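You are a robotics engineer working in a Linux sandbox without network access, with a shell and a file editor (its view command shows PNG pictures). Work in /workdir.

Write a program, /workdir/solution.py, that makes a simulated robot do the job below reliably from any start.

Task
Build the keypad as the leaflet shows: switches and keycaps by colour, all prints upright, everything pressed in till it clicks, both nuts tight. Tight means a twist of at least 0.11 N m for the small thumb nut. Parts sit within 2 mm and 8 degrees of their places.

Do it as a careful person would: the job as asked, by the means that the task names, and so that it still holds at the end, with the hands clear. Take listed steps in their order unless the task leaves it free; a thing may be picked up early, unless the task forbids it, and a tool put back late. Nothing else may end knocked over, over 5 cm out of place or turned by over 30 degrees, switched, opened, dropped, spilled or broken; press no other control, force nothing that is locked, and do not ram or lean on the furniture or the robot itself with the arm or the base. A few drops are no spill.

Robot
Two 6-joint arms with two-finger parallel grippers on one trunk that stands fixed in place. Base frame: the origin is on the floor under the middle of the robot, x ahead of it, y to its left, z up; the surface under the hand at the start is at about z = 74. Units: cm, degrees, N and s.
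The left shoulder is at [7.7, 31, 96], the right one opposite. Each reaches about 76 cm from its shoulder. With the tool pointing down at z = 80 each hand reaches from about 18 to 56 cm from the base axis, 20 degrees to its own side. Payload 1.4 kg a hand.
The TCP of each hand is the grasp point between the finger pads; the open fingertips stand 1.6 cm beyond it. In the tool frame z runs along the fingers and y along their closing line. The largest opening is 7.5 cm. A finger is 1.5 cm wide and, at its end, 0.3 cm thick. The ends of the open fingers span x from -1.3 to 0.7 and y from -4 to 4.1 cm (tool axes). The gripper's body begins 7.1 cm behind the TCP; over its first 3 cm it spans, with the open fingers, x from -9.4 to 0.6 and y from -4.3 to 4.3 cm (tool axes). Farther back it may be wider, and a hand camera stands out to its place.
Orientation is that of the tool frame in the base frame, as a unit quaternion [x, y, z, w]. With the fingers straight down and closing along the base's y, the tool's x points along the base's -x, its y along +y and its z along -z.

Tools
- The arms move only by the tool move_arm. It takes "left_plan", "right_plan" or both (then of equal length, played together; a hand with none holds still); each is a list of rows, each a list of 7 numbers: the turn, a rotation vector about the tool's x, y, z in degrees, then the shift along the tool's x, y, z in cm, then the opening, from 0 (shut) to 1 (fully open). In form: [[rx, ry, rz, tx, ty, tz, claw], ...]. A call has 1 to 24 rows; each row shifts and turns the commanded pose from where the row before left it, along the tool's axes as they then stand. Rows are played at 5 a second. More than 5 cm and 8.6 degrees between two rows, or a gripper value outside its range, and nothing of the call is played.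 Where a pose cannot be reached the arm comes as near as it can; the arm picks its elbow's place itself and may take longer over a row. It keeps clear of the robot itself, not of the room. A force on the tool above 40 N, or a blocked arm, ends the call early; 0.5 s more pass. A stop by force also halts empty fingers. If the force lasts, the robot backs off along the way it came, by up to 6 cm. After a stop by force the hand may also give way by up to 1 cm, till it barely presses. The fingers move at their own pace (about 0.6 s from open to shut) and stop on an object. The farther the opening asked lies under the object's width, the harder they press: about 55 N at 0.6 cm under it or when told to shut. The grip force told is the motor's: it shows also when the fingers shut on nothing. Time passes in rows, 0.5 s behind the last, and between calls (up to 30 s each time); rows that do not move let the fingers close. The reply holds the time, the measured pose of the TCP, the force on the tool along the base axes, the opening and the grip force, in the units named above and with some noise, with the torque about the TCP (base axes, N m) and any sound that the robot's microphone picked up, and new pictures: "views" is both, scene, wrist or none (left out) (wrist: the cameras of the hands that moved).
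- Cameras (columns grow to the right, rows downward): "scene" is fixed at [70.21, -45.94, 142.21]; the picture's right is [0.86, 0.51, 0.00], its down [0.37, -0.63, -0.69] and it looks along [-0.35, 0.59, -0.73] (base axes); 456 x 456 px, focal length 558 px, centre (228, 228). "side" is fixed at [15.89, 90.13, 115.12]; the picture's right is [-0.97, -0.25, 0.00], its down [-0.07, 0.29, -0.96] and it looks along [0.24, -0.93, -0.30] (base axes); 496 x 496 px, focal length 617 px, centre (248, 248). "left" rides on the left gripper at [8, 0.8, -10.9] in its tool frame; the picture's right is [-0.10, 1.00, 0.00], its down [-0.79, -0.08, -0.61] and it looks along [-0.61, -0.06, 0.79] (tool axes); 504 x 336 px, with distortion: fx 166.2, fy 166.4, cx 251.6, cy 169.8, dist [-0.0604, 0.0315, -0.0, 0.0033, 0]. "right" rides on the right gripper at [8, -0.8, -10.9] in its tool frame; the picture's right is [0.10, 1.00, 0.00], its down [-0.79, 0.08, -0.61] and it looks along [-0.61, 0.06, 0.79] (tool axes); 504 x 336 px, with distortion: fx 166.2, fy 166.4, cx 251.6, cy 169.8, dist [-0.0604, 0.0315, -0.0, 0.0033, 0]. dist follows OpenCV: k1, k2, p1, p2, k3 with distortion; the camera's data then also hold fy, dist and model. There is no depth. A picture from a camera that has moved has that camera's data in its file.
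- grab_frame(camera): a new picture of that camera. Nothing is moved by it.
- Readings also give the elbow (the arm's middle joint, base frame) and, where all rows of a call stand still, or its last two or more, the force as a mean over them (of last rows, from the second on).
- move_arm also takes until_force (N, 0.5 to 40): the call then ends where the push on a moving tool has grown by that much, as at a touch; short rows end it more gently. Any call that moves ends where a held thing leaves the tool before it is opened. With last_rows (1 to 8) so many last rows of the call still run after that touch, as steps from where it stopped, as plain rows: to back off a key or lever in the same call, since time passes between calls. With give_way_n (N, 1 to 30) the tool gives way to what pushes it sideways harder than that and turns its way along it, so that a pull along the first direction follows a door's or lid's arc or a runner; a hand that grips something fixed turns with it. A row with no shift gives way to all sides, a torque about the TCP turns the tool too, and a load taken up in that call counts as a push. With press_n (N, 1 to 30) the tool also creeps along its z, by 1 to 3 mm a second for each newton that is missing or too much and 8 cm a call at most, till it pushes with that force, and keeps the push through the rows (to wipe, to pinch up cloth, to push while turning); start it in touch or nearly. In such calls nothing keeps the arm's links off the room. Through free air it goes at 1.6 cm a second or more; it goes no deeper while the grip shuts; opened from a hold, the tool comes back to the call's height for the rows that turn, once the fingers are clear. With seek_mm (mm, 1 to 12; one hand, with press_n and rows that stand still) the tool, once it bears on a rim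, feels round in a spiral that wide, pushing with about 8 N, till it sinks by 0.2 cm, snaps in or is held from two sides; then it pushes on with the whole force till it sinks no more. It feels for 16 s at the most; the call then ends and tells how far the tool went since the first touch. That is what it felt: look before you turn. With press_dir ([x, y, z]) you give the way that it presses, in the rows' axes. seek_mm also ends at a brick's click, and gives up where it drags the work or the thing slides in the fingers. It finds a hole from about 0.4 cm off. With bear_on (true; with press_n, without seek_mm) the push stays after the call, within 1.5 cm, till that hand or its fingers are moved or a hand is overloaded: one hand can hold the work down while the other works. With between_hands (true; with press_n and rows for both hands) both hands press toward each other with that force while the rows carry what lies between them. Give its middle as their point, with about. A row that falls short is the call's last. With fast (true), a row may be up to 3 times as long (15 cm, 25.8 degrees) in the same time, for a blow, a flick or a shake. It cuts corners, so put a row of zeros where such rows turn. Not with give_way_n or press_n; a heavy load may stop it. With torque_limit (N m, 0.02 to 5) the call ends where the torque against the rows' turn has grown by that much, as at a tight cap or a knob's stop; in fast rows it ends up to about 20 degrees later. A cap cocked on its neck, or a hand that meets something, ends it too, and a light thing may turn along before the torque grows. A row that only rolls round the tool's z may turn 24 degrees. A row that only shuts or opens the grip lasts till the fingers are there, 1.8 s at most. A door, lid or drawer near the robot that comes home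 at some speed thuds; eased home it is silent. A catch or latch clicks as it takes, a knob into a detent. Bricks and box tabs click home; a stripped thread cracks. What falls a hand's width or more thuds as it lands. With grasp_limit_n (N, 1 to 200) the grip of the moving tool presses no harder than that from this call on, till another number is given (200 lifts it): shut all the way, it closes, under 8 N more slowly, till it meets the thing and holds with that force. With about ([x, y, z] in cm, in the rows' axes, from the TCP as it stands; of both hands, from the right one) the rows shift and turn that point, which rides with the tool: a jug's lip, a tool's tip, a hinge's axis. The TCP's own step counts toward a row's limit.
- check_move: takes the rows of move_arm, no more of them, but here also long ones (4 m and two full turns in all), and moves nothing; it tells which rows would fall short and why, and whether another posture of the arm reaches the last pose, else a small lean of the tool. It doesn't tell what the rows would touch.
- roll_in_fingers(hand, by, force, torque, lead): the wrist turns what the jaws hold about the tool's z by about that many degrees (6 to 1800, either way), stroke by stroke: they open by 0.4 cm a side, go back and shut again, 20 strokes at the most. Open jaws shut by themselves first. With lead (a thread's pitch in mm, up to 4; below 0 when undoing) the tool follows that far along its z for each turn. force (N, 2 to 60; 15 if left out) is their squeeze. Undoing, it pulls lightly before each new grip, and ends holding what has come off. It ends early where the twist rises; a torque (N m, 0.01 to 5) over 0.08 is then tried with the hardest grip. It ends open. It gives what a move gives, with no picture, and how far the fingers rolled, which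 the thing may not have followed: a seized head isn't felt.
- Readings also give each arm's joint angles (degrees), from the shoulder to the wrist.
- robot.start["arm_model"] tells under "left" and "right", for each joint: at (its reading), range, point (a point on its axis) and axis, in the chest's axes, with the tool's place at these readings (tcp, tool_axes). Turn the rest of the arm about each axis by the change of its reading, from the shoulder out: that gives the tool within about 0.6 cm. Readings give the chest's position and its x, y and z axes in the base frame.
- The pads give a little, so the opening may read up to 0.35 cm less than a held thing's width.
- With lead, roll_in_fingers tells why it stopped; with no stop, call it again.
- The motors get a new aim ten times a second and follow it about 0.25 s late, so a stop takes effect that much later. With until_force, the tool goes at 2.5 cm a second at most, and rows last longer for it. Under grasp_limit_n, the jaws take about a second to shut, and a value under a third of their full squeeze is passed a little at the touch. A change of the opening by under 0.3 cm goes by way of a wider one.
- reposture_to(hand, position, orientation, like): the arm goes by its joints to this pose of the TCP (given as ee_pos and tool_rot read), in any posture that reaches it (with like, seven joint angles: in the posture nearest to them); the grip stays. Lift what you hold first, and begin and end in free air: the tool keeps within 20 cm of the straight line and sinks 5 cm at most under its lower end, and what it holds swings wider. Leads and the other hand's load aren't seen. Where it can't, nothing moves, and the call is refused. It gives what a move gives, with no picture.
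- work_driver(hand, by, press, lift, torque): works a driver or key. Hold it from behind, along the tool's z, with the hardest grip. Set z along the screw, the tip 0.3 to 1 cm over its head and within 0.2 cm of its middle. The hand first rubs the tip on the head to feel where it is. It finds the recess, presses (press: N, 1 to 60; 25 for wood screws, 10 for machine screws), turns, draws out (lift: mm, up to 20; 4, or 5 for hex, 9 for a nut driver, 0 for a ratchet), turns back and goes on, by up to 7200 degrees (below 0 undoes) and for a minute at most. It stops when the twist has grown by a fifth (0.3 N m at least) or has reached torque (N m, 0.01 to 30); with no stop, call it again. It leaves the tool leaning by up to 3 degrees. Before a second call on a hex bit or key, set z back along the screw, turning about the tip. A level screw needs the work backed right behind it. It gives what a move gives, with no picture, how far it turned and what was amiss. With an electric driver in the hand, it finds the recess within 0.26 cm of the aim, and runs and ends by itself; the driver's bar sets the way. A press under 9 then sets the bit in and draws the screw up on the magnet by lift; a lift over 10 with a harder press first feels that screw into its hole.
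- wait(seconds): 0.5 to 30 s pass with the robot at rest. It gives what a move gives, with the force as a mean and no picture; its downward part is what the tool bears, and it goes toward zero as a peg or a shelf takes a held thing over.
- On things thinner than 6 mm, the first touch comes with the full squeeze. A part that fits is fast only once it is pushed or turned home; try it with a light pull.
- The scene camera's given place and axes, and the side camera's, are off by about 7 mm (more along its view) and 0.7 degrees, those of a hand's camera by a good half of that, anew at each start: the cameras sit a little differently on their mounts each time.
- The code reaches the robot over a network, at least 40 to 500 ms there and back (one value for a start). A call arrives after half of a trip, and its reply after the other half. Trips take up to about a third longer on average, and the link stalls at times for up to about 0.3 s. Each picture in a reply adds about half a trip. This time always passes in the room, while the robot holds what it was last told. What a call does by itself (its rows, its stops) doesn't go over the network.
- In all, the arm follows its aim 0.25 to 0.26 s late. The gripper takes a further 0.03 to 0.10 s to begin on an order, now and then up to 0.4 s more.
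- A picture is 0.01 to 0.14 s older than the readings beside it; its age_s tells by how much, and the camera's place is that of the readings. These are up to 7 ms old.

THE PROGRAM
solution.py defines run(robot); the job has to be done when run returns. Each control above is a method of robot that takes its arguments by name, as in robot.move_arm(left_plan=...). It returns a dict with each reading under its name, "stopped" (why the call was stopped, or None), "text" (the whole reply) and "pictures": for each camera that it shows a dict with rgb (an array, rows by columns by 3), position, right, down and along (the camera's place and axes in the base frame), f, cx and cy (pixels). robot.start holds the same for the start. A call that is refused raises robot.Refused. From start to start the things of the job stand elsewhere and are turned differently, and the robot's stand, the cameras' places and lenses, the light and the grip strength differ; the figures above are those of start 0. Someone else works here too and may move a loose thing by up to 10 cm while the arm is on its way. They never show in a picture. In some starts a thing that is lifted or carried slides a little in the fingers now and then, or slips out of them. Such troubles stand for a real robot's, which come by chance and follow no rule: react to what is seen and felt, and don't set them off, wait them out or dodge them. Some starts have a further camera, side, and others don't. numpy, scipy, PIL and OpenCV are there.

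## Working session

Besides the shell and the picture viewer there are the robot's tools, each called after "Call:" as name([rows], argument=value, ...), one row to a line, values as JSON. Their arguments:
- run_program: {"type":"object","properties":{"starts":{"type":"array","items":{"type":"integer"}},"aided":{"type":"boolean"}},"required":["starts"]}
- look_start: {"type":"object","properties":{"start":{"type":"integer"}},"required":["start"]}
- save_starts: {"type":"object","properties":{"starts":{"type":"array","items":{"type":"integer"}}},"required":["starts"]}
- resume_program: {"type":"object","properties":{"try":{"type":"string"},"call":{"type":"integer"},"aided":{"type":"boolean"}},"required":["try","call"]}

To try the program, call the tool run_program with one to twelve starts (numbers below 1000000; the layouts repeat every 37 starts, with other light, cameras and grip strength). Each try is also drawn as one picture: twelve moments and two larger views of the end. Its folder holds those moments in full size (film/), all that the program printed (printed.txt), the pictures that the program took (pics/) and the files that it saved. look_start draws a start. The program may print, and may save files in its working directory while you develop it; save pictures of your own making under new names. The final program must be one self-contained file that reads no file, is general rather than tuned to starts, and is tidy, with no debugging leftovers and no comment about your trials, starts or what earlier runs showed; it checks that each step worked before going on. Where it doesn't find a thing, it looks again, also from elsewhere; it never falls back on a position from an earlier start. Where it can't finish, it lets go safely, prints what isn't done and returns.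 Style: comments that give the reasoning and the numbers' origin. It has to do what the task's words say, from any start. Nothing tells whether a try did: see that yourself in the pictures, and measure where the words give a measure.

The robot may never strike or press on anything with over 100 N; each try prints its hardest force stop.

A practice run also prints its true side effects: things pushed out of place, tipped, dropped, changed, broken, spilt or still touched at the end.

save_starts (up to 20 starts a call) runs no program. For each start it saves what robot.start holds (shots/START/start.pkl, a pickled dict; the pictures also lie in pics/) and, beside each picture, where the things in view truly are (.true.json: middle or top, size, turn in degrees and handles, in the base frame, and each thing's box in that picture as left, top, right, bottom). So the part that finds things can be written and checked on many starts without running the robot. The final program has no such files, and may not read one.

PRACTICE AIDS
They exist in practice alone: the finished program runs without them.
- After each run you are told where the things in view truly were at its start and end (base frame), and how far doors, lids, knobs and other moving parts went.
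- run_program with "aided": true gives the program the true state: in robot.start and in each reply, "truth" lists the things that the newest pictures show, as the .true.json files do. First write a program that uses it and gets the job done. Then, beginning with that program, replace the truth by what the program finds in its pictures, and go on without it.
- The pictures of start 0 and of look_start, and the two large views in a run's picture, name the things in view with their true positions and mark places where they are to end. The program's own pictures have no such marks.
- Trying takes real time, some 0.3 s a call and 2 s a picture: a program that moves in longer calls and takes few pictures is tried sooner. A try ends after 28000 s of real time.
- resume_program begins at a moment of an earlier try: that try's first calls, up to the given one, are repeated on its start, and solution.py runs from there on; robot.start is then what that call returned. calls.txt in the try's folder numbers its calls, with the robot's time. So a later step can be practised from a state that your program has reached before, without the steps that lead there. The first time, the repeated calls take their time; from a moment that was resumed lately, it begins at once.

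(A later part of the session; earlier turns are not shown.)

Call:
run_program(starts=[1008,1014,1017,1022,1024,1026,1027,1028,1029,1030,1031,1032])

```text
start 1008: the program ran to its end; ended at 2029 s after 1110 calls; force stops 0; side effects: none; picture: runs/037_start1008/film.png
truly, at the start (base frame, cm): keypad base middle [46.0, 7.8, 75.7], turned -90.0 degrees; keypad circuit board middle [32.4, 16.5, 76.2], turned 92.0 degrees; switch plate middle [44.3, -9.6, 75.2], turned 153.0 degrees; small thumb nut middle [61.5, 13.1, 74.5], turned 90.0 degrees; black knob middle [52.4, 10.6, 74.7], turned -155.0 degrees; small thumb nut middle [62.0, -6.6, 74.5], turned -4.0 degrees; black knob middle [62.3, 26.8, 74.7], turned -77.0 degrees; blue display module middle [57.6, 20.8, 74.6], turned -174.0 degrees; purple controller module middle [59.6, 7.9, 74.8], turned -19.0 degrees; blue key switch middle [45.8, 30.2, 74.8], turned -49.0 degrees; blue keycap middle [54.1, 2.9, 74.5], turned -100.0 degrees; green key switch middle [40.7, 22.4, 74.8], turned -97.0 degrees; green keycap middle [52.1, -7.7, 74.5], turned -88.0 degrees; yellow key switch middle [56.2, 26.4, 74.8], turned -57.0 degrees; yellow keycap middle [56.3, -5.7, 74.5], turned 64.0 degrees; orange key switch middle [53.7, 15.0, 74.8], turned 120.0 degrees
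truly, at the end (base frame, cm): keypad base middle [45.9, 7.8, 75.7], turned -90.0 degrees; keypad circuit board middle [45.9, 7.8, 76.8], turned -90.0 degrees; switch plate middle [45.9, 7.9, 76.2], turned -90.0 degrees; small thumb nut middle [44.4, 15.2, 77.0], turned -2.0 degrees; black knob middle [47.4, 13.8, 77.7], turned -122.0 degrees; small thumb nut middle [44.4, 0.4, 77.0], turned 60.0 degrees; black knob middle [47.4, 1.8, 77.7], turned -166.0 degrees; blue display module middle [47.4, 10.0, 76.6], turned -90.0 degrees; purple controller module middle [47.4, 5.5, 76.8], turned -90.0 degrees; blue key switch middle [44.4, 12.6, 76.7], turned -180.0 degrees; blue keycap middle [44.4, 12.6, 77.7], turned -89.0 degrees; green key switch middle [44.4, 10.7, 76.7], turned -180.0 degrees; green keycap middle [44.4, 10.7, 77.7], turned -90.0 degrees; yellow key switch middle [44.4, 8.8, 76.7], turned 179.0 degrees; yellow keycap middle [44.4, 8.8, 77.7], turned -91.0 degrees; orange key switch middle [44.4, 6.9, 76.7], turned 0.0 degrees
The keypad is built.

start 1014: the program ran to its end; ended at 2538 s after 1728 calls; force stops 0; side effects: none; picture: runs/037_start1014/film.png
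truly, at the start (base frame, cm): keypad base middle [41.0, -2.2, 75.7], turned -90.0 degrees; keypad circuit board middle [27.7, 7.4, 76.2], turned -81.0 degrees; switch plate middle [29.3, -12.7, 75.4], turned -96.0 degrees; small thumb nut middle [56.5, 7.9, 74.5], turned -74.0 degrees; black knob middle [23.9, 18.9, 74.7], turned -78.0 degrees; small thumb nut middle [48.0, -16.8, 74.5], turned 115.0 degrees; black knob middle [54.5, -23.8, 74.7], turned -69.0 degrees; blue display module middle [56.1, -8.4, 74.6], turned 72.0 degrees; purple controller module middle [53.5, 2.7, 74.8], turned -84.0 degrees; blue key switch middle [52.5, 15.1, 74.8], turned -92.0 degrees; blue keycap middle [51.5, -5.8, 74.5], turned -174.0 degrees; green key switch middle [37.5, 11.6, 74.8], turned -26.0 degrees; green keycap middle [54.1, -13.8, 74.5], turned -106.0 degrees; yellow key switch middle [51.5, 19.4, 74.8], turned -38.0 degrees; yellow keycap middle [38.0, -14.3, 74.5], turned 73.0 degrees; orange key switch middle [47.5, -2.3, 74.8], turned -116.0 degrees
truly, at the end (base frame, cm): keypad base middle [40.8, -2.2, 75.7], turned -91.0 degrees; keypad circuit board middle [40.8, -2.2, 76.8], turned -91.0 degrees; switch plate middle [40.8, -2.2, 76.2], turned -91.0 degrees; small thumb nut middle [39.4, 5.2, 77.0], turned -178.0 degrees; black knob middle [42.5, 3.8, 77.7], turned 160.0 degrees; small thumb nut middle [39.1, -9.6, 77.0], turned 11.0 degrees; black knob middle [42.2, -8.2, 77.7], turned -160.0 degrees; blue display module middle [42.4, 0.0, 76.6], turned -91.0 degrees; purple controller module middle [42.3, -4.5, 76.8], turned -91.0 degrees; blue key switch middle [39.4, 2.6, 76.7], turned -91.0 degrees; blue keycap middle [39.4, 2.6, 77.7], turned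 -91.0 degrees; green key switch middle [39.4, 0.6, 76.7], turned -1.0 degrees; green keycap middle [39.4, 0.6, 77.7], turned -91.0 degrees; yellow key switch middle [39.3, -1.3, 76.7], turned -91.0 degrees; yellow keycap middle [39.3, -1.3, 77.7], turned -92.0 degrees; orange key switch middle [39.3, -3.2, 76.7], turned -1.0 degrees
Not finished: 1 of the catches would not hold. Still to do: pressing home what is loose

start 1017: the program ran to its end; ended at 1664 s after 1103 calls; force stops 0; side effects: none; picture: runs/037_start1017/film.png
truly, at the start (base frame, cm): keypad base middle [46.0, 2.8, 75.7], turned -90.0 degrees; keypad circuit board middle [33.0, 12.2, 76.2], turned -98.0 degrees; switch plate middle [38.1, -12.2, 75.3], turned -179.0 degrees; small thumb nut middle [57.1, 23.8, 74.5], turned 53.0 degrees; black knob middle [66.5, 24.3, 74.7], turned -140.0 degrees; small thumb nut middle [59.8, -15.0, 74.5], turned -143.0 degrees; black knob middle [52.3, 11.9, 74.7], turned -108.0 degrees; blue display module middle [63.0, -0.8, 74.6], turned 39.0 degrees; purple controller module middle [66.2, -19.2, 74.8], turned 103.0 degrees; blue key switch middle [36.6, 25.4, 74.8], turned 158.0 degrees; blue keycap middle [52.6, -8.4, 74.5], turned -155.0 degrees; green key switch middle [41.0, 14.8, 74.8], turned 162.0 degrees; green keycap middle [41.8, -13.4, 74.6], turned 57.0 degrees; yellow key switch middle [63.2, 13.2, 74.8], turned -92.0 degrees; yellow keycap middle [39.3, -2.2, 74.5], turned 87.0 degrees; orange key switch middle [52.7, 6.2, 74.8], turned -82.0 degrees
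truly, at the end (base frame, cm): keypad base middle [45.9, 2.8, 75.7], turned -90.0 degrees; keypad circuit board middle [46.0, 2.8, 76.8], turned -90.0 degrees; switch plate middle [46.0, 2.8, 76.2], turned -90.0 degrees; small thumb nut middle [44.4, 10.2, 77.0], turned -75.0 degrees; black knob middle [47.5, -3.2, 77.7], turned 129.0 degrees; small thumb nut middle [44.4, -4.6, 77.0], turned 144.0 degrees; black knob middle [47.5, 8.8, 77.7], turned 71.0 degrees; blue display module middle [47.5, 5.0, 76.6], turned -90.0 degrees; purple controller module middle [47.5, 0.5, 76.8], turned -90.0 degrees; blue key switch middle [44.5, 7.5, 76.7], turned 0.0 degrees; blue keycap middle [44.5, 7.5, 77.7], turned -92.0 degrees; green key switch middle [44.5, 5.6, 76.7], turned -180.0 degrees; green keycap middle [44.5, 5.6, 77.7], turned -90.0 degrees; yellow key switch middle [44.5, 3.7, 76.7], turned -179.0 degrees; yellow keycap middle [44.5, 3.7, 77.7], turned -90.0 degrees; orange key switch middle [44.5, 1.8, 76.7], turned -90.0 degrees
The keypad is built.

start 1022: the program ran to its end; ended at 2650 s after 1654 calls; force stops 0; side effects: none; picture: runs/037_start1022/film.png
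truly, at the start (base frame, cm): keypad base middle [46.0, 7.8, 75.7], turned -90.0 degrees; keypad circuit board middle [34.0, 18.3, 76.2], turned -90.0 degrees; switch plate middle [55.1, -6.2, 75.3], turned 89.0 degrees; small thumb nut middle [51.8, 19.1, 74.5], turned -166.0 degrees; black knob middle [62.3, 3.7, 74.7], turned 51.0 degrees; small thumb nut middle [64.8, -17.5, 74.5], turned 179.0 degrees; black knob middle [51.9, 6.3, 74.7], turned 51.0 degrees; blue display module middle [58.5, 9.8, 74.6], turned -41.0 degrees; purple controller module middle [28.0, 10.3, 74.8], turned 120.0 degrees; blue key switch middle [44.3, 29.1, 74.8], turned 15.0 degrees; blue keycap middle [53.7, 0.2, 74.5], turned -87.0 degrees; green key switch middle [40.9, 22.0, 74.8], turned 139.0 degrees; green keycap middle [47.5, -6.1, 74.5], turned -24.0 degrees; yellow key switch middle [58.8, 22.6, 74.8], turned -117.0 degrees; yellow keycap middle [40.1, 5.9, 74.5], turned 4.0 degrees; orange key switch middle [55.2, 22.7, 74.8], turned -109.0 degrees
truly, at the end (base frame, cm): keypad base middle [45.9, 7.8, 75.7], turned -90.0 degrees; keypad circuit board middle [45.9, 7.9, 76.8], turned -90.0 degrees; switch plate middle [45.9, 7.9, 76.2], turned -90.0 degrees; small thumb nut middle [44.4, 15.2, 77.0], turned 160.0 degrees; black knob middle [47.4, 1.9, 77.7], turned 112.0 degrees; small thumb nut middle [44.4, 0.4, 77.0], turned -130.0 degrees; black knob middle [47.4, 13.9, 77.7], turned 82.0 degrees; blue display module middle [47.4, 10.1, 76.6], turned -90.0 degrees; purple controller module middle [47.4, 5.6, 76.8], turned -91.0 degrees; blue key switch middle [44.4, 12.6, 76.7], turned -90.0 degrees; blue keycap middle [44.4, 12.6, 77.7], turned -90.0 degrees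; green key switch middle [44.4, 10.7, 76.7], turned 1.0 degrees; green keycap middle [44.4, 10.7, 77.7], turned -88.0 degrees; yellow key switch middle [44.4, 8.8, 76.7], turned -90.0 degrees; yellow keycap middle [44.4, 8.8, 77.7], turned -89.0 degrees; orange key switch middle [44.4, 6.9, 76.7], turned 90.0 degrees
GAVE UP switch white
GAVE UP cap white
The keypad is built.

start 1024: the program ran to its end; ended at 1501 s after 919 calls; force stops 0; side effects: none; picture: runs/037_start1024/film.png
truly, at the start (base frame, cm): keypad base middle [36.5, 9.3, 75.7], turned -89.0 degrees; keypad circuit board middle [29.1, -8.2, 76.1], turned 176.0 degrees; switch plate middle [50.7, 20.1, 75.1], turned -102.0 degrees; small thumb nut middle [51.3, 28.8, 74.7], turned -108.0 degrees; black knob middle [47.2, 6.5, 74.7], turned -159.0 degrees; small thumb nut middle [42.8, 2.3, 74.5], turned -94.0 degrees; black knob middle [55.8, -8.5, 74.7], turned 165.0 degrees; blue display module middle [54.1, 7.0, 74.6], turned -18.0 degrees; purple controller module middle [51.2, -0.1, 74.8], turned -16.0 degrees; blue key switch middle [39.9, 28.7, 74.8], turned 89.0 degrees; blue keycap middle [55.9, -3.8, 74.5], turned 52.0 degrees; green key switch middle [43.0, 16.5, 74.8], turned 18.0 degrees; green keycap middle [46.0, -2.6, 74.5], turned 141.0 degrees; yellow key switch middle [47.9, 15.6, 74.8], turned -56.0 degrees; yellow keycap middle [40.2, -5.1, 74.5], turned 92.0 degrees; orange key switch middle [43.2, 11.4, 74.8], turned -117.0 degrees
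truly, at the end (base frame, cm): keypad base middle [36.4, 9.3, 75.7], turned -89.0 degrees; keypad circuit board middle [36.4, 9.4, 76.8], turned -89.0 degrees; switch plate middle [36.4, 9.4, 76.2], turned -89.0 degrees; small thumb nut middle [35.1, 1.9, 77.0], turned 107.0 degrees; black knob middle [37.8, 15.4, 77.7], turned -127.0 degrees; small thumb nut middle [34.8, 16.7, 77.0], turned 79.0 degrees; black knob middle [38.0, 3.4, 77.7], turned 106.0 degrees; blue display module middle [37.9, 11.6, 76.6], turned -89.0 degrees; purple controller module middle [38.0, 7.1, 76.8], turned -89.0 degrees; blue key switch middle [34.8, 14.1, 76.7], turned 1.0 degrees; blue keycap middle [34.8, 14.1, 77.7], turned -89.0 degrees; green key switch middle [34.9, 12.2, 76.7], turned -90.0 degrees; green keycap middle [34.9, 12.2, 77.7], turned -89.0 degrees; yellow key switch middle [34.9, 10.3, 76.7], turned -179.0 degrees; yellow keycap middle [34.9, 10.3, 77.7], turned -86.0 degrees; orange key switch middle [34.9, 8.4, 76.7], turned 91.0 degrees
The keypad is built.

start 1026: the program ran to its end; ended at 2012 s after 1115 calls; force stops 0; side effects: none; picture: runs/037_start1026/film.png
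truly, at the start (base frame, cm): keypad base middle [46.0, 7.8, 75.7], turned -90.0 degrees; keypad circuit board middle [32.3, 17.8, 76.2], turned -114.0 degrees; switch plate middle [32.4, -3.8, 75.4], turned -84.0 degrees; small thumb nut middle [61.6, 17.6, 74.5], turned -64.0 degrees; black knob middle [49.7, 24.5, 74.7], turned 31.0 degrees; small thumb nut middle [61.1, -3.3, 74.5], turned -85.0 degrees; black knob middle [39.3, -0.1, 74.7], turned 140.0 degrees; blue display module middle [60.4, 7.6, 74.6], turned -158.0 degrees; purple controller module middle [65.8, -14.7, 74.8], turned 179.0 degrees; blue key switch middle [53.0, 17.8, 74.8], turned 17.0 degrees; blue keycap middle [52.2, 1.9, 74.5], turned 8.0 degrees; green key switch middle [43.3, 24.2, 74.8], turned -69.0 degrees; green keycap middle [56.3, -4.4, 74.5], turned 88.0 degrees; yellow key switch middle [49.2, 30.4, 74.8], turned 111.0 degrees; yellow keycap middle [48.8, -7.2, 74.5], turned -117.0 degrees; orange key switch middle [53.7, 8.9, 74.8], turned 95.0 degrees
truly, at the end (base frame, cm): keypad base middle [45.9, 7.8, 75.7], turned -90.0 degrees; keypad circuit board middle [45.9, 7.8, 76.8], turned -90.0 degrees; switch plate middle [45.9, 7.8, 76.2], turned -90.0 degrees; small thumb nut middle [44.4, 0.4, 77.0], turned 166.0 degrees; black knob middle [47.4, 13.8, 77.7], turned -90.0 degrees; small thumb nut middle [44.5, 15.2, 77.0], turned 156.0 degrees; black knob middle [47.4, 1.8, 77.7], turned -160.0 degrees; blue display module middle [47.4, 10.0, 76.6], turned -90.0 degrees; purple controller module middle [47.4, 5.5, 76.8], turned -90.0 degrees; blue key switch middle [44.4, 12.6, 76.7], turned 0.0 degrees; blue keycap middle [44.4, 12.6, 77.7], turned -90.0 degrees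; green key switch middle [44.4, 10.6, 76.7], turned -180.0 degrees; green keycap middle [44.4, 10.6, 77.7], turned -91.0 degrees; yellow key switch middle [44.4, 8.7, 76.7], turned 1.0 degrees; yellow keycap middle [44.4, 8.7, 77.7], turned -87.0 degrees; orange key switch middle [44.4, 6.8, 76.7], turned 0.0 degrees
The keypad is built.

start 1027: the program ran to its end; ended at 1621 s after 1025 calls; force stops 0; side effects: none; picture: runs/037_start1027/film.png
truly, at the start (base frame, cm): keypad base middle [41.4, 4.3, 75.7], turned -87.0 degrees; keypad circuit board middle [24.7, 1.8, 76.2], turned -118.0 degrees; switch plate middle [33.4, -15.6, 75.4], turned -20.0 degrees; small thumb nut middle [55.8, 18.7, 74.5], turned 94.0 degrees; black knob middle [56.8, 25.2, 74.7], turned -171.0 degrees; small thumb nut middle [56.9, -17.0, 74.5], turned -64.0 degrees; black knob middle [53.9, 3.8, 74.7], turned -172.0 degrees; blue display module middle [58.1, -3.8, 74.6], turned 145.0 degrees; purple controller module middle [52.1, -1.4, 74.8], turned -144.0 degrees; blue key switch middle [52.6, 22.7, 74.8], turned 138.0 degrees; blue keycap middle [51.2, -7.7, 74.5], turned -50.0 degrees; green key switch middle [37.2, 19.3, 74.8], turned 95.0 degrees; green keycap middle [34.7, -10.0, 74.5], turned -79.0 degrees; yellow key switch middle [50.1, 13.9, 74.8], turned 116.0 degrees; yellow keycap middle [35.6, -6.2, 74.5], turned 81.0 degrees; orange key switch middle [44.3, 16.7, 74.8], turned -110.0 degrees
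truly, at the end (base frame, cm): keypad base middle [41.4, 4.3, 75.7], turned -87.0 degrees; keypad circuit board middle [41.4, 4.3, 76.8], turned -87.0 degrees; switch plate middle [41.4, 4.3, 76.2], turned -87.0 degrees; small thumb nut middle [39.5, 11.6, 77.0], turned 87.0 degrees; black knob middle [43.2, -1.6, 77.7], turned -18.0 degrees; small thumb nut middle [40.3, -3.2, 77.0], turned -133.0 degrees; black knob middle [42.7, 10.4, 77.7], turned 130.0 degrees; blue display module middle [42.8, 6.6, 76.6], turned -87.0 degrees; purple controller module middle [43.0, 2.1, 76.8], turned -87.0 degrees; blue key switch middle [39.7, 9.0, 76.7], turned 3.0 degrees; blue keycap middle [39.7, 9.0, 77.7], turned -87.0 degrees; green key switch middle [39.8, 7.1, 76.7], turned 93.0 degrees; green keycap middle [39.8, 7.1, 77.7], turned -87.0 degrees; yellow key switch middle [39.9, 5.2, 76.7], turned 3.0 degrees; yellow keycap middle [39.9, 5.2, 77.7], turned -87.0 degrees; orange key switch middle [40.0, 3.3, 76.7], turned -87.0 degrees
The keypad is built.

start 1028: the program ran to its end; ended at 2365 s after 1408 calls; force stops 0; side effects: none; picture: runs/037_start1028/film.png
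truly, at the start (base frame, cm): keypad base middle [43.6, -1.3, 75.7], turned -77.0 degrees; keypad circuit board middle [30.7, 10.7, 76.2], turned -95.0 degrees; switch plate middle [32.3, -11.8, 75.4], turned 97.0 degrees; small thumb nut middle [57.0, 5.3, 74.5], turned 146.0 degrees; black knob middle [63.4, 3.1, 74.7], turned 106.0 degrees; small thumb nut middle [56.7, -22.1, 74.5], turned -98.0 degrees; black knob middle [61.8, -16.5, 74.7], turned -128.0 degrees; blue display module middle [54.6, -10.7, 74.6], turned -162.0 degrees; purple controller module middle [56.1, -2.0, 74.8], turned 116.0 degrees; blue key switch middle [57.2, 17.9, 74.8], turned 108.0 degrees; blue keycap middle [43.6, -20.1, 74.5], turned -84.0 degrees; green key switch middle [48.0, 15.0, 74.8], turned -103.0 degrees; green keycap middle [47.9, -13.9, 74.5], turned -94.0 degrees; yellow key switch middle [59.8, 11.1, 74.8], turned 106.0 degrees; yellow keycap middle [39.7, -13.6, 74.5], turned 160.0 degrees; orange key switch middle [39.9, 11.7, 74.8], turned -107.0 degrees
truly, at the end (base frame, cm): keypad base middle [43.6, -1.3, 75.7], turned -77.0 degrees; keypad circuit board middle [43.6, -1.3, 76.8], turned -77.0 degrees; switch plate middle [43.6, -1.3, 76.2], turned -77.0 degrees; small thumb nut middle [40.4, 5.6, 77.0], turned 59.0 degrees; black knob middle [43.7, 4.9, 77.7], turned 147.0 degrees; small thumb nut middle [43.8, -8.8, 77.0], turned 165.0 degrees; black knob middle [46.4, -6.8, 77.7], turned -176.0 degrees; blue display module middle [44.6, 1.2, 76.6], turned -77.0 degrees; purple controller module middle [45.6, -3.2, 76.8], turned -77.0 degrees; blue key switch middle [41.1, 3.0, 76.7], turned 13.0 degrees; blue keycap middle [41.1, 3.0, 77.7],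 turned -76.0 degrees; green key switch middle [41.5, 1.2, 76.7], turned -77.0 degrees; green keycap middle [41.5, 1.2, 77.7], turned -79.0 degrees; yellow key switch middle [41.9, -0.7, 76.7], turned -77.0 degrees; yellow keycap middle [41.9, -0.7, 77.7], turned -76.0 degrees; orange key switch middle [42.3, -2.6, 76.7], turned -167.0 degrees
The keypad is built.

start 1029: the program ran to its end; ended at 1985 s after 1258 calls; force stops 0; side effects: none; picture: runs/037_start1029/film.png
truly, at the start (base frame, cm): keypad base middle [49.1, -7.5, 75.7], turned -86.0 degrees; keypad circuit board middle [31.1, 1.1, 76.2], turned 94.0 degrees; switch plate middle [37.6, -26.9, 75.3], turned 5.0 degrees; small thumb nut middle [66.0, 16.7, 74.5], turned -101.0 degrees; black knob middle [56.9, -11.7, 74.7], turned 101.0 degrees; small thumb nut middle [61.0, -25.0, 74.5], turned -163.0 degrees; black knob middle [55.5, -16.3, 74.7], turned -149.0 degrees; blue display module middle [50.3, 13.6, 74.6], turned 158.0 degrees; purple controller module middle [59.4, -4.1, 74.8], turned -114.0 degrees; blue key switch middle [50.3, 4.8, 74.8], turned -54.0 degrees; blue keycap middle [50.8, -20.0, 74.5], turned 83.0 degrees; green key switch middle [51.1, 8.9, 74.8], turned -66.0 degrees; green keycap middle [40.7, -7.1, 74.5], turned -96.0 degrees; yellow key switch middle [62.0, 14.0, 74.8], turned -34.0 degrees; yellow keycap middle [41.7, -19.8, 74.5], turned 108.0 degrees; orange key switch middle [45.9, 6.3, 74.8], turned 70.0 degrees
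truly, at the end (base frame, cm): keypad base middle [49.1, -7.5, 75.7], turned -86.0 degrees; keypad circuit board middle [49.1, -7.5, 76.8], turned -86.0 degrees; switch plate middle [49.1, -7.5, 76.2], turned -86.0 degrees; small thumb nut middle [47.0, -0.2, 77.0], turned -81.0 degrees; black knob middle [50.2, -1.4, 77.7], turned 105.0 degrees; small thumb nut middle [48.1, -15.0, 77.0], turned 108.0 degrees; black knob middle [51.1, -13.4, 77.7], turned 35.0 degrees; blue display module middle [50.5, -5.2, 76.6], turned -86.0 degrees; purple controller module middle [50.8, -9.7, 76.8], turned -86.0 degrees; blue key switch middle [47.3, -2.9, 76.7], turned -86.0 degrees; blue keycap middle [47.3, -2.9, 77.7], turned -86.0 degrees; green key switch middle [47.4, -4.8, 76.7], turned -176.0 degrees; green keycap middle [47.4, -4.8, 77.7], turned -86.0 degrees; yellow key switch middle [47.6, -6.7, 76.7], turned -86.0 degrees; yellow keycap middle [47.6, -6.7, 77.7], turned -86.0 degrees; orange key switch middle [47.7, -8.6, 76.7], turned 94.0 degrees
The keypad is built.

start 1030: the program ran to its end; ended at 1882 s after 1229 calls; force stops 0; side effects: none; picture: runs/037_start1030/film.png
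truly, at the start (base frame, cm): keypad base middle [42.4, 10.2, 75.7], turned -90.0 degrees; keypad circuit board middle [23.8, 16.1, 76.2], turned 126.0 degrees; switch plate middle [39.5, -9.1, 75.4], turned -158.0 degrees; small thumb nut middle [61.2, 24.6, 74.5], turned 145.0 degrees; black knob middle [54.8, 10.9, 74.7], turned 156.0 degrees; small thumb nut middle [56.6, -1.8, 74.5], turned -104.0 degrees; black knob middle [51.3, 5.4, 74.7], turned -64.0 degrees; blue display module middle [53.6, -7.2, 74.6], turned -59.0 degrees; purple controller module middle [56.8, 27.9, 74.8], turned -122.0 degrees; blue key switch middle [35.8, 28.5, 74.8], turned -57.0 degrees; blue keycap middle [58.2, 4.4, 74.5], turned -46.0 degrees; green key switch middle [32.1, 16.0, 74.8], turned -97.0 degrees; green keycap middle [40.6, -2.2, 74.5], turned -82.0 degrees; yellow key switch middle [47.4, 29.7, 74.8], turned -68.0 degrees; yellow keycap middle [35.4, 0.7, 74.5], turned -132.0 degrees; orange key switch middle [35.8, 10.5, 74.8], turned -9.0 degrees
truly, at the end (base frame, cm): keypad base middle [42.4, 10.2, 75.7], turned -89.0 degrees; keypad circuit board middle [42.4, 10.2, 76.8], turned -89.0 degrees; switch plate middle [42.3, 10.2, 76.2], turned -89.0 degrees; small thumb nut middle [41.0, 2.7, 77.0], turned 20.0 degrees; black knob middle [43.8, 16.2, 77.7], turned -25.0 degrees; small thumb nut middle [40.8, 17.5, 77.0], turned 131.0 degrees; black knob middle [43.9, 4.2, 77.7], turned -63.0 degrees; blue display module middle [43.8, 12.4, 76.6], turned -89.0 degrees; purple controller module middle [43.9, 7.9, 76.8], turned -90.0 degrees; blue key switch middle [40.8, 15.0, 76.7], turned -90.0 degrees; blue keycap middle [40.8, 15.0, 77.7], turned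 -89.0 degrees; green key switch middle [40.8, 13.1, 76.7], turned -179.0 degrees; green keycap middle [40.8, 13.1, 77.7], turned -90.0 degrees; yellow key switch middle [40.8, 11.2, 76.7], turned -179.0 degrees; yellow keycap middle [40.8, 11.2, 77.7], turned -88.0 degrees; orange key switch middle [40.9, 9.3, 76.7], turned -89.0 degrees
The keypad is built.

start 1031: the program ran to its end; ended at 1569 s after 1033 calls; force stops 0; side effects: none; picture: runs/037_start1031/film.png
truly, at the start (base frame, cm): keypad base middle [46.1, 3.4, 75.7], turned -90.0 degrees; keypad circuit board middle [31.6, 10.9, 76.2], turned -73.0 degrees; switch plate middle [32.1, -14.5, 75.4], turned 69.0 degrees; small thumb nut middle [54.1, 21.0, 74.5], turned -69.0 degrees; black knob middle [58.4, 15.4, 74.7], turned 172.0 degrees; small thumb nut middle [57.0, -12.2, 74.5], turned 52.0 degrees; black knob middle [55.7, -19.8, 74.7], turned 15.0 degrees; blue display module middle [58.9, 9.0, 74.6], turned 89.0 degrees; purple controller module middle [54.9, -1.8, 74.8], turned -78.0 degrees; blue key switch middle [44.5, 24.6, 74.8], turned -168.0 degrees; blue keycap middle [54.8, -7.1, 74.5], turned -115.0 degrees; green key switch middle [40.3, 0.1, 74.8], turned -139.0 degrees; green keycap middle [50.9, -11.2, 74.5], turned -82.0 degrees; yellow key switch middle [51.0, 24.7, 74.8], turned -100.0 degrees; yellow keycap middle [45.5, -11.3, 74.5], turned 40.0 degrees; orange key switch middle [54.5, 3.3, 74.8], turned 77.0 degrees
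truly, at the end (base frame, cm): keypad base middle [45.9, 3.4, 75.7], turned -90.0 degrees; keypad circuit board middle [45.9, 3.4, 76.8], turned -90.0 degrees; switch plate middle [45.9, 3.5, 76.2], turned -90.0 degrees; small thumb nut middle [44.4, 10.8, 77.0], turned -109.0 degrees; black knob middle [47.4, 9.4, 77.7], turned 83.0 degrees; small thumb nut middle [44.4, -4.0, 77.0], turned -18.0 degrees; black knob middle [47.4, -2.6, 77.7], turned 106.0 degrees; blue display module middle [47.4, 5.6, 76.6], turned -90.0 degrees; purple controller module middle [47.4, 1.1, 76.8], turned -90.0 degrees; blue key switch middle [44.4, 8.2, 76.7], turned 89.0 degrees; blue keycap middle [44.4, 8.2, 77.7], turned -91.0 degrees; green key switch middle [44.4, 6.3, 76.7], turned 91.0 degrees; green keycap middle [44.4, 6.3, 77.7], turned -92.0 degrees; yellow key switch middle [44.4, 4.4, 76.7], turned 180.0 degrees; yellow keycap middle [44.4, 4.4, 77.7], turned -90.0 degrees; orange key switch middle [44.4, 2.5, 76.7], turned 0.0 degrees
The keypad is built.

start 1032: the program ran to its end; ended at 2786 s after 1935 calls; force stops 0; side effects: none; picture: runs/037_start1032/film.png
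truly, at the start (base frame, cm): keypad base middle [41.0, 2.8, 75.7], turned -90.0 degrees; keypad circuit board middle [29.4, 20.2, 76.2], turned 18.0 degrees; switch plate middle [39.8, -14.0, 75.5], turned 29.0 degrees; small thumb nut middle [58.3, 14.4, 74.5], turned 141.0 degrees; black knob middle [47.1, 1.2, 74.7], turned -124.0 degrees; small thumb nut middle [56.2, -12.4, 74.5], turned 37.0 degrees; black knob middle [58.0, -4.8, 74.7], turned 2.0 degrees; blue display module middle [35.4, -13.8, 74.6], turned -70.0 degrees; purple controller module middle [50.0, -4.0, 74.8], turned -121.0 degrees; blue key switch middle [54.2, 17.7, 74.8], turned 169.0 degrees; blue keycap middle [50.6, -10.4, 74.5], turned -105.0 degrees; green key switch middle [34.4, 5.0, 74.8], turned 2.0 degrees; green keycap middle [40.5, -10.1, 74.5], turned -87.0 degrees; yellow key switch middle [46.6, 24.4, 74.8], turned -109.0 degrees; yellow keycap middle [34.8, -7.8, 74.5], turned 36.0 degrees; orange key switch middle [47.9, 12.6, 74.8], turned -69.0 degrees
truly, at the end (base frame, cm): keypad base middle [40.9, 2.9, 75.7], turned -90.0 degrees; keypad circuit board middle [41.0, 2.8, 76.8], turned -90.0 degrees; switch plate middle [41.0, 2.8, 76.2], turned -90.0 degrees; small thumb nut middle [39.5, 10.3, 77.0], turned -58.0 degrees; black knob middle [47.1, 1.2, 74.7], turned -124.0 degrees; small thumb nut middle [39.4, -4.5, 77.0], turned 150.0 degrees; black knob middle [58.0, -4.8, 74.7], turned 2.0 degrees; blue display module middle [42.5, 5.0, 76.6], turned -90.0 degrees; purple controller module middle [42.5, 0.5, 76.8], turned -90.0 degrees; blue key switch middle [39.5, 7.6, 76.9], turned -2.0 degrees; blue keycap middle [39.5, 7.6, 77.8], turned -92.0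 degrees; green key switch middle [39.5, 5.7, 76.9], turned -90.0 degrees; green keycap middle [39.5, 5.7, 77.8], turned -91.0 degrees; yellow key switch middle [34.2, 2.1, 74.8], turned -60.0 degrees; yellow keycap middle [41.0, -11.1, 74.5], turned 121.0 degrees; orange key switch middle [39.5, 1.9, 76.7], turned 179.0 degrees
GAVE UP switch yellow
TIME UP
```

```bash
cd /workdir; for s in 1008 1014 1017 1022 1024 1026 1027 1028 1029 1030 1031 1032; do f=runs/037_start$s/log.txt; echo "== $s $(grep -E '^END|TIME UP' $f) pops $(grep -c pop runs/037_start$s/texts.txt) slacken $(grep -c SLACKEN $f) refit $(grep -c refit $f)"; grep -E "TROUBLE|GAVE UP|WRITE OFF|TAKE OUT|CRAMPED|NOT THERE" $f | cut -c1-130 | head -24; done
```

```text
== 1008 END [n 1106 t 2020 real 3124 cpu 98 loose 0] pops 3 slacken 2 refit 7
  TROUBLE the fingers do not come to their place [n 684 t 1336 real 2249 cpu 63 loose 0]
  TROUBLE the fingers do not come to their place [n 702 t 1363 real 2281 cpu 65 loose 0]
  TROUBLE the print of the red cap points another way [n 950 t 1770 real 2805 cpu 85 loose 0]
== 1014 END [n 1722 t 2526 real 3774 cpu 176 loose 1] pops 5 slacken 4 refit 5
  NOT THERE yellow switch [51.91 19.51 73.99 yaw -37.9 tilt 0.0] {'base': (0.0, 0)}
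  TROUBLE the yellow switch is not where it was [n 521 t 905 real 1487 cpu 54 loose 0]
WRITE OFF [n 1144 t 1742 real 2736 cpu 118 loose 1]
WRITE OFF [n 1722 t 2526 real 3774 cpu 176 loose 1]
== 1017 END [n 1097 t 1652 real 2490 cpu 103 loose 0] pops 0 slacken 0 refit 6
  TROUBLE the left arm was stopped on its way [n 499 t 854 real 1393 cpu 47 loose 0]
  TAKE OUT white switch
  TROUBLE the white switch does not click [n 681 t 1099 real 1714 cpu 62 loose 0]
== 1022 END [n 1650 t 2642 real 3561 cpu 236 loose 0] pops 1 slacken 0 refit 10
  TROUBLE the jaws did not close on the white switch as they should [n 563 t 989 real 1566 cpu 56 loose 0]
  NOT THERE white switch [56.02 19.87 74.02 yaw 24.9 tilt 0.0] {'base': (0.84, 499)}
  TROUBLE the white switch has slipped [n 586 t 1022 real 1606 cpu 58 loose 0]
GAVE UP switch white the white switch is nowhere to be seen
  NOT THERE yellow cap [39.53 6.75 74.00 yaw 7.4 tilt 0.0] {'base': (0.8, 199)}
  TROUBLE the yellow cap is not where it was [n 929 t 1560 real 2234 cpu 126 loose 0]
  NOT THERE orange cap [74.03 -6.20 73.97 yaw 50.2 tilt 0.0] {'base': (0.7, 117)}
  TAKE OUT red cap
  TROUBLE the red cap does not click [n 1082 t 1774 real 2539 cpu 140 loose 1]
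  TAKE OUT white cap
  TROUBLE the jaws did not close on the white cap as they should [n 1270 t 2039 real 2902 cpu 157 loose 0]
GAVE UP cap white the white cap is nowhere to be seen
== 1024 END [n 913 t 1490 real 2302 cpu 91 loose 0] pops 0 slacken 0 refit 0
  NOT THERE nut [44.88 2.91 74.02 yaw 0.0 tilt 0.0] {'base': (0.97, 265)}
  TROUBLE the nut is not where it was [n 131 t 231 real 316 cpu 32 loose 0]
  NOT THERE white switch [42.36 22.57 74.00 yaw 59.4 tilt 0.0] {'base': (0.88, 149)}
  TROUBLE the white switch is not where it was [n 535 t 953 real 1574 cpu 61 loose 0]
== 1026 END [n 1111 t 2003 real 2904 cpu 95 loose 0] pops 2 slacken 2 refit 3
  TROUBLE the nut has slipped [n 127 t 244 real 309 cpu 24 loose 0]
== 1027 END [n 1021 t 1613 real 2569 cpu 89 loose 0] pops 3 slacken 2 refit 0
  NOT THERE blue cap [51.40 -7.11 74.00 yaw 39.7 tilt 0.0] {'base': (0.0, 0)}
  TROUBLE the blue cap is not where it was [n 710 t 1182 real 1993 cpu 62 loose 0]
== 1028 END [n 1404 t 2356 real 3245 cpu 147 loose 0] pops 0 slacken 0 refit 6
  TROUBLE the left arm was stopped on its way [n 437 t 868 real 1444 cpu 44 loose 0]
  TROUBLE the yellow switch had fallen [n 515 t 1002 real 1574 cpu 55 loose 0]
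  NOT THERE white switch [63.73 -3.17 73.98 yaw 27.6 tilt 0.1] {'base': (0.0, 0)}
  TROUBLE the white switch is not where it was [n 644 t 1192 real 1845 cpu 63 loose 0]
  NOT THERE white switch [63.72 -3.13 74.00 yaw 28.9 tilt 0.0] {'base': (0.0, 0)}
  TROUBLE the white switch is not where it was [n 657 t 1211 real 1866 cpu 66 loose 0]
  NOT THERE white switch [63.74 -3.11 74.00 yaw 26.8 tilt 0.0] {'base': (0.0, 0)}
  TROUBLE the white switch is not where it was [n 670 t 1230 real 1886 cpu 69 loose 0]
  NOT THERE white switch [63.71 -3.10 74.00 yaw 28.4 tilt 0.0] {'base': (0.0, 0)}
  TROUBLE the white switch is not where it was [n 683 t 1248 real 1906 cpu 71 loose 0]
  NOT THERE white switch [63.75 -3.12 74.00 yaw 29.0 tilt 0.0] {'base': (0.0, 0)}
  TROUBLE the white switch is not where it was [n 757 t 1380 real 2044 cpu 88 loose 0]
  NOT THERE white switch [31.51 -0.15 74.00 yaw 118.5 tilt 0.0] {'base': (0.79, 231)}
  TROUBLE the white switch is not where it was [n 789 t 1427 real 2093 cpu 92 loose 0]
  TAKE OUT orange cap
  TROUBLE a finger stands on something [n 1068 t 1842 real 2628 cpu 116 loose 0]
  TROUBLE the orange cap had fallen [n 1105 t 1901 real 2700 cpu 120 loose 0]
  TAKE OUT orange cap
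  TROUBLE the orange cap does not click [n 1174 t 2003 real 2824 cpu 126 loose 0]
  TROUBLE the right arm was stopped on its way [n 1244 t 2109 real 2950 cpu 132 loose 0]
== 1029 END [n 1254 t 1977 real 3127 cpu 92 loose 0] pops 1 slacken 0 refit 4
  TROUBLE the controller finds no hole [n 520 t 931 real 1609 cpu 43 loose 0]
  TROUBLE the controller finds no hole [n 618 t 1084 real 1861 cpu 46 loose 0]
  TROUBLE the jaws did not close on the red switch as they should [n 883 t 1458 real 2418 cpu 63 loose 0]
  NOT THERE red switch [40.41 2.67 74.01 yaw -15.9 tilt 0.0] {'base': (0.57, 39)}
== 1030 END [n 1225 t 1874 real 2887 cpu 124 loose 0] pops 4 slacken 2 refit 3
  TAKE OUT orange cap
  TROUBLE a finger stands on something [n 940 t 1478 real 2371 cpu 94 loose 0]
  TROUBLE the orange cap had fallen [n 972 t 1527 real 2435 cpu 98 loose 1]
  TROUBLE the print of the orange cap points another way [n 1051 t 1638 real 2575 cpu 108 loose 0]
== 1031 END [n 1027 t 1557 real 2557 cpu 109 loose 0] pops 2 slacken 2 refit 8
== 1032 TIME UP pops 5 slacken 1 refit 6
  TROUBLE the plate has slipped [n 74 t 139 real 209 cpu 29 loose 0]
  TROUBLE the plate does not lie flat on its studs [n 133 t 232 real 345 cpu 48 loose 0]
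  TROUBLE the nut has slipped [n 191 t 315 real 468 cpu 57 loose 0]
  TROUBLE the nut has slipped [n 327 t 584 real 1042 cpu 66 loose 0]
  NOT THERE display [38.53 -5.95 74.00 yaw -2.1 tilt 0.0] {'base': (0.9, 225)}
  NOT THERE controller [48.77 -4.97 73.99 yaw 55.0 tilt 0.1] {'base': (0.83, 362)}
  TROUBLE the controller is not where it was [n 465 t 853 real 1545 cpu 76 loose 0]
  NOT THERE controller [48.82 -4.91 74.00 yaw 54.5 tilt 0.0] {'base': (0.85, 364)}
  TROUBLE the controller is not where it was [n 476 t 867 real 1562 cpu 78 loose 0]
  TROUBLE the controller has slipped [n 492 t 887 real 1585 cpu 81 loose 0]
  TROUBLE the left arm was stopped on its way [n 608 t 1037 real 1822 cpu 87 loose 0]
  TROUBLE the left arm was stopped on its way [n 631 t 1064 real 1853 cpu 89 loose 0]
  NOT THERE yellow switch [32.79 1.66 74.00 yaw -60.6 tilt 0.0] {'base': (0.8, 191)}
  TROUBLE the yellow switch is not where it was [n 663 t 1108 real 1905 cpu 94 loose 0]
  NOT THERE yellow switch [32.79 1.66 74.00 yaw 32.1 tilt 0.0] {'base': (0.74, 177)}
  TROUBLE the yellow switch is not where it was [n 678 t 1131 real 1930 cpu 96 loose 0]
  NOT THERE yellow switch [32.75 1.60 74.00 yaw 30.4 tilt 0.0] {'base': (0.79, 192)}
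  TROUBLE the yellow switch is not where it was [n 711 t 1180 real 1988 cpu 102 loose 0]
  NOT THERE yellow switch [33.05 1.25 74.00 yaw 28.0 tilt 0.0] {'base': (0.66, 219)}
  TROUBLE the yellow switch had fallen [n 762 t 1252 real 2071 cpu 111 loose 0]
  NOT THERE yellow switch [32.83 1.54 74.00 yaw -152.4 tilt 0.0] {'base': (0.8, 185)}
  TROUBLE the yellow switch is not where it was [n 800 t 1303 real 2127 cpu 116 loose 0]
  NOT THERE yellow switch [32.84 1.58 74.00 yaw 28.7 tilt 0.0] {'base': (0.77, 158)}
  TROUBLE the yellow switch is not where it was [n 815 t 1326 real 2152 cpu 118 loose 0]
```

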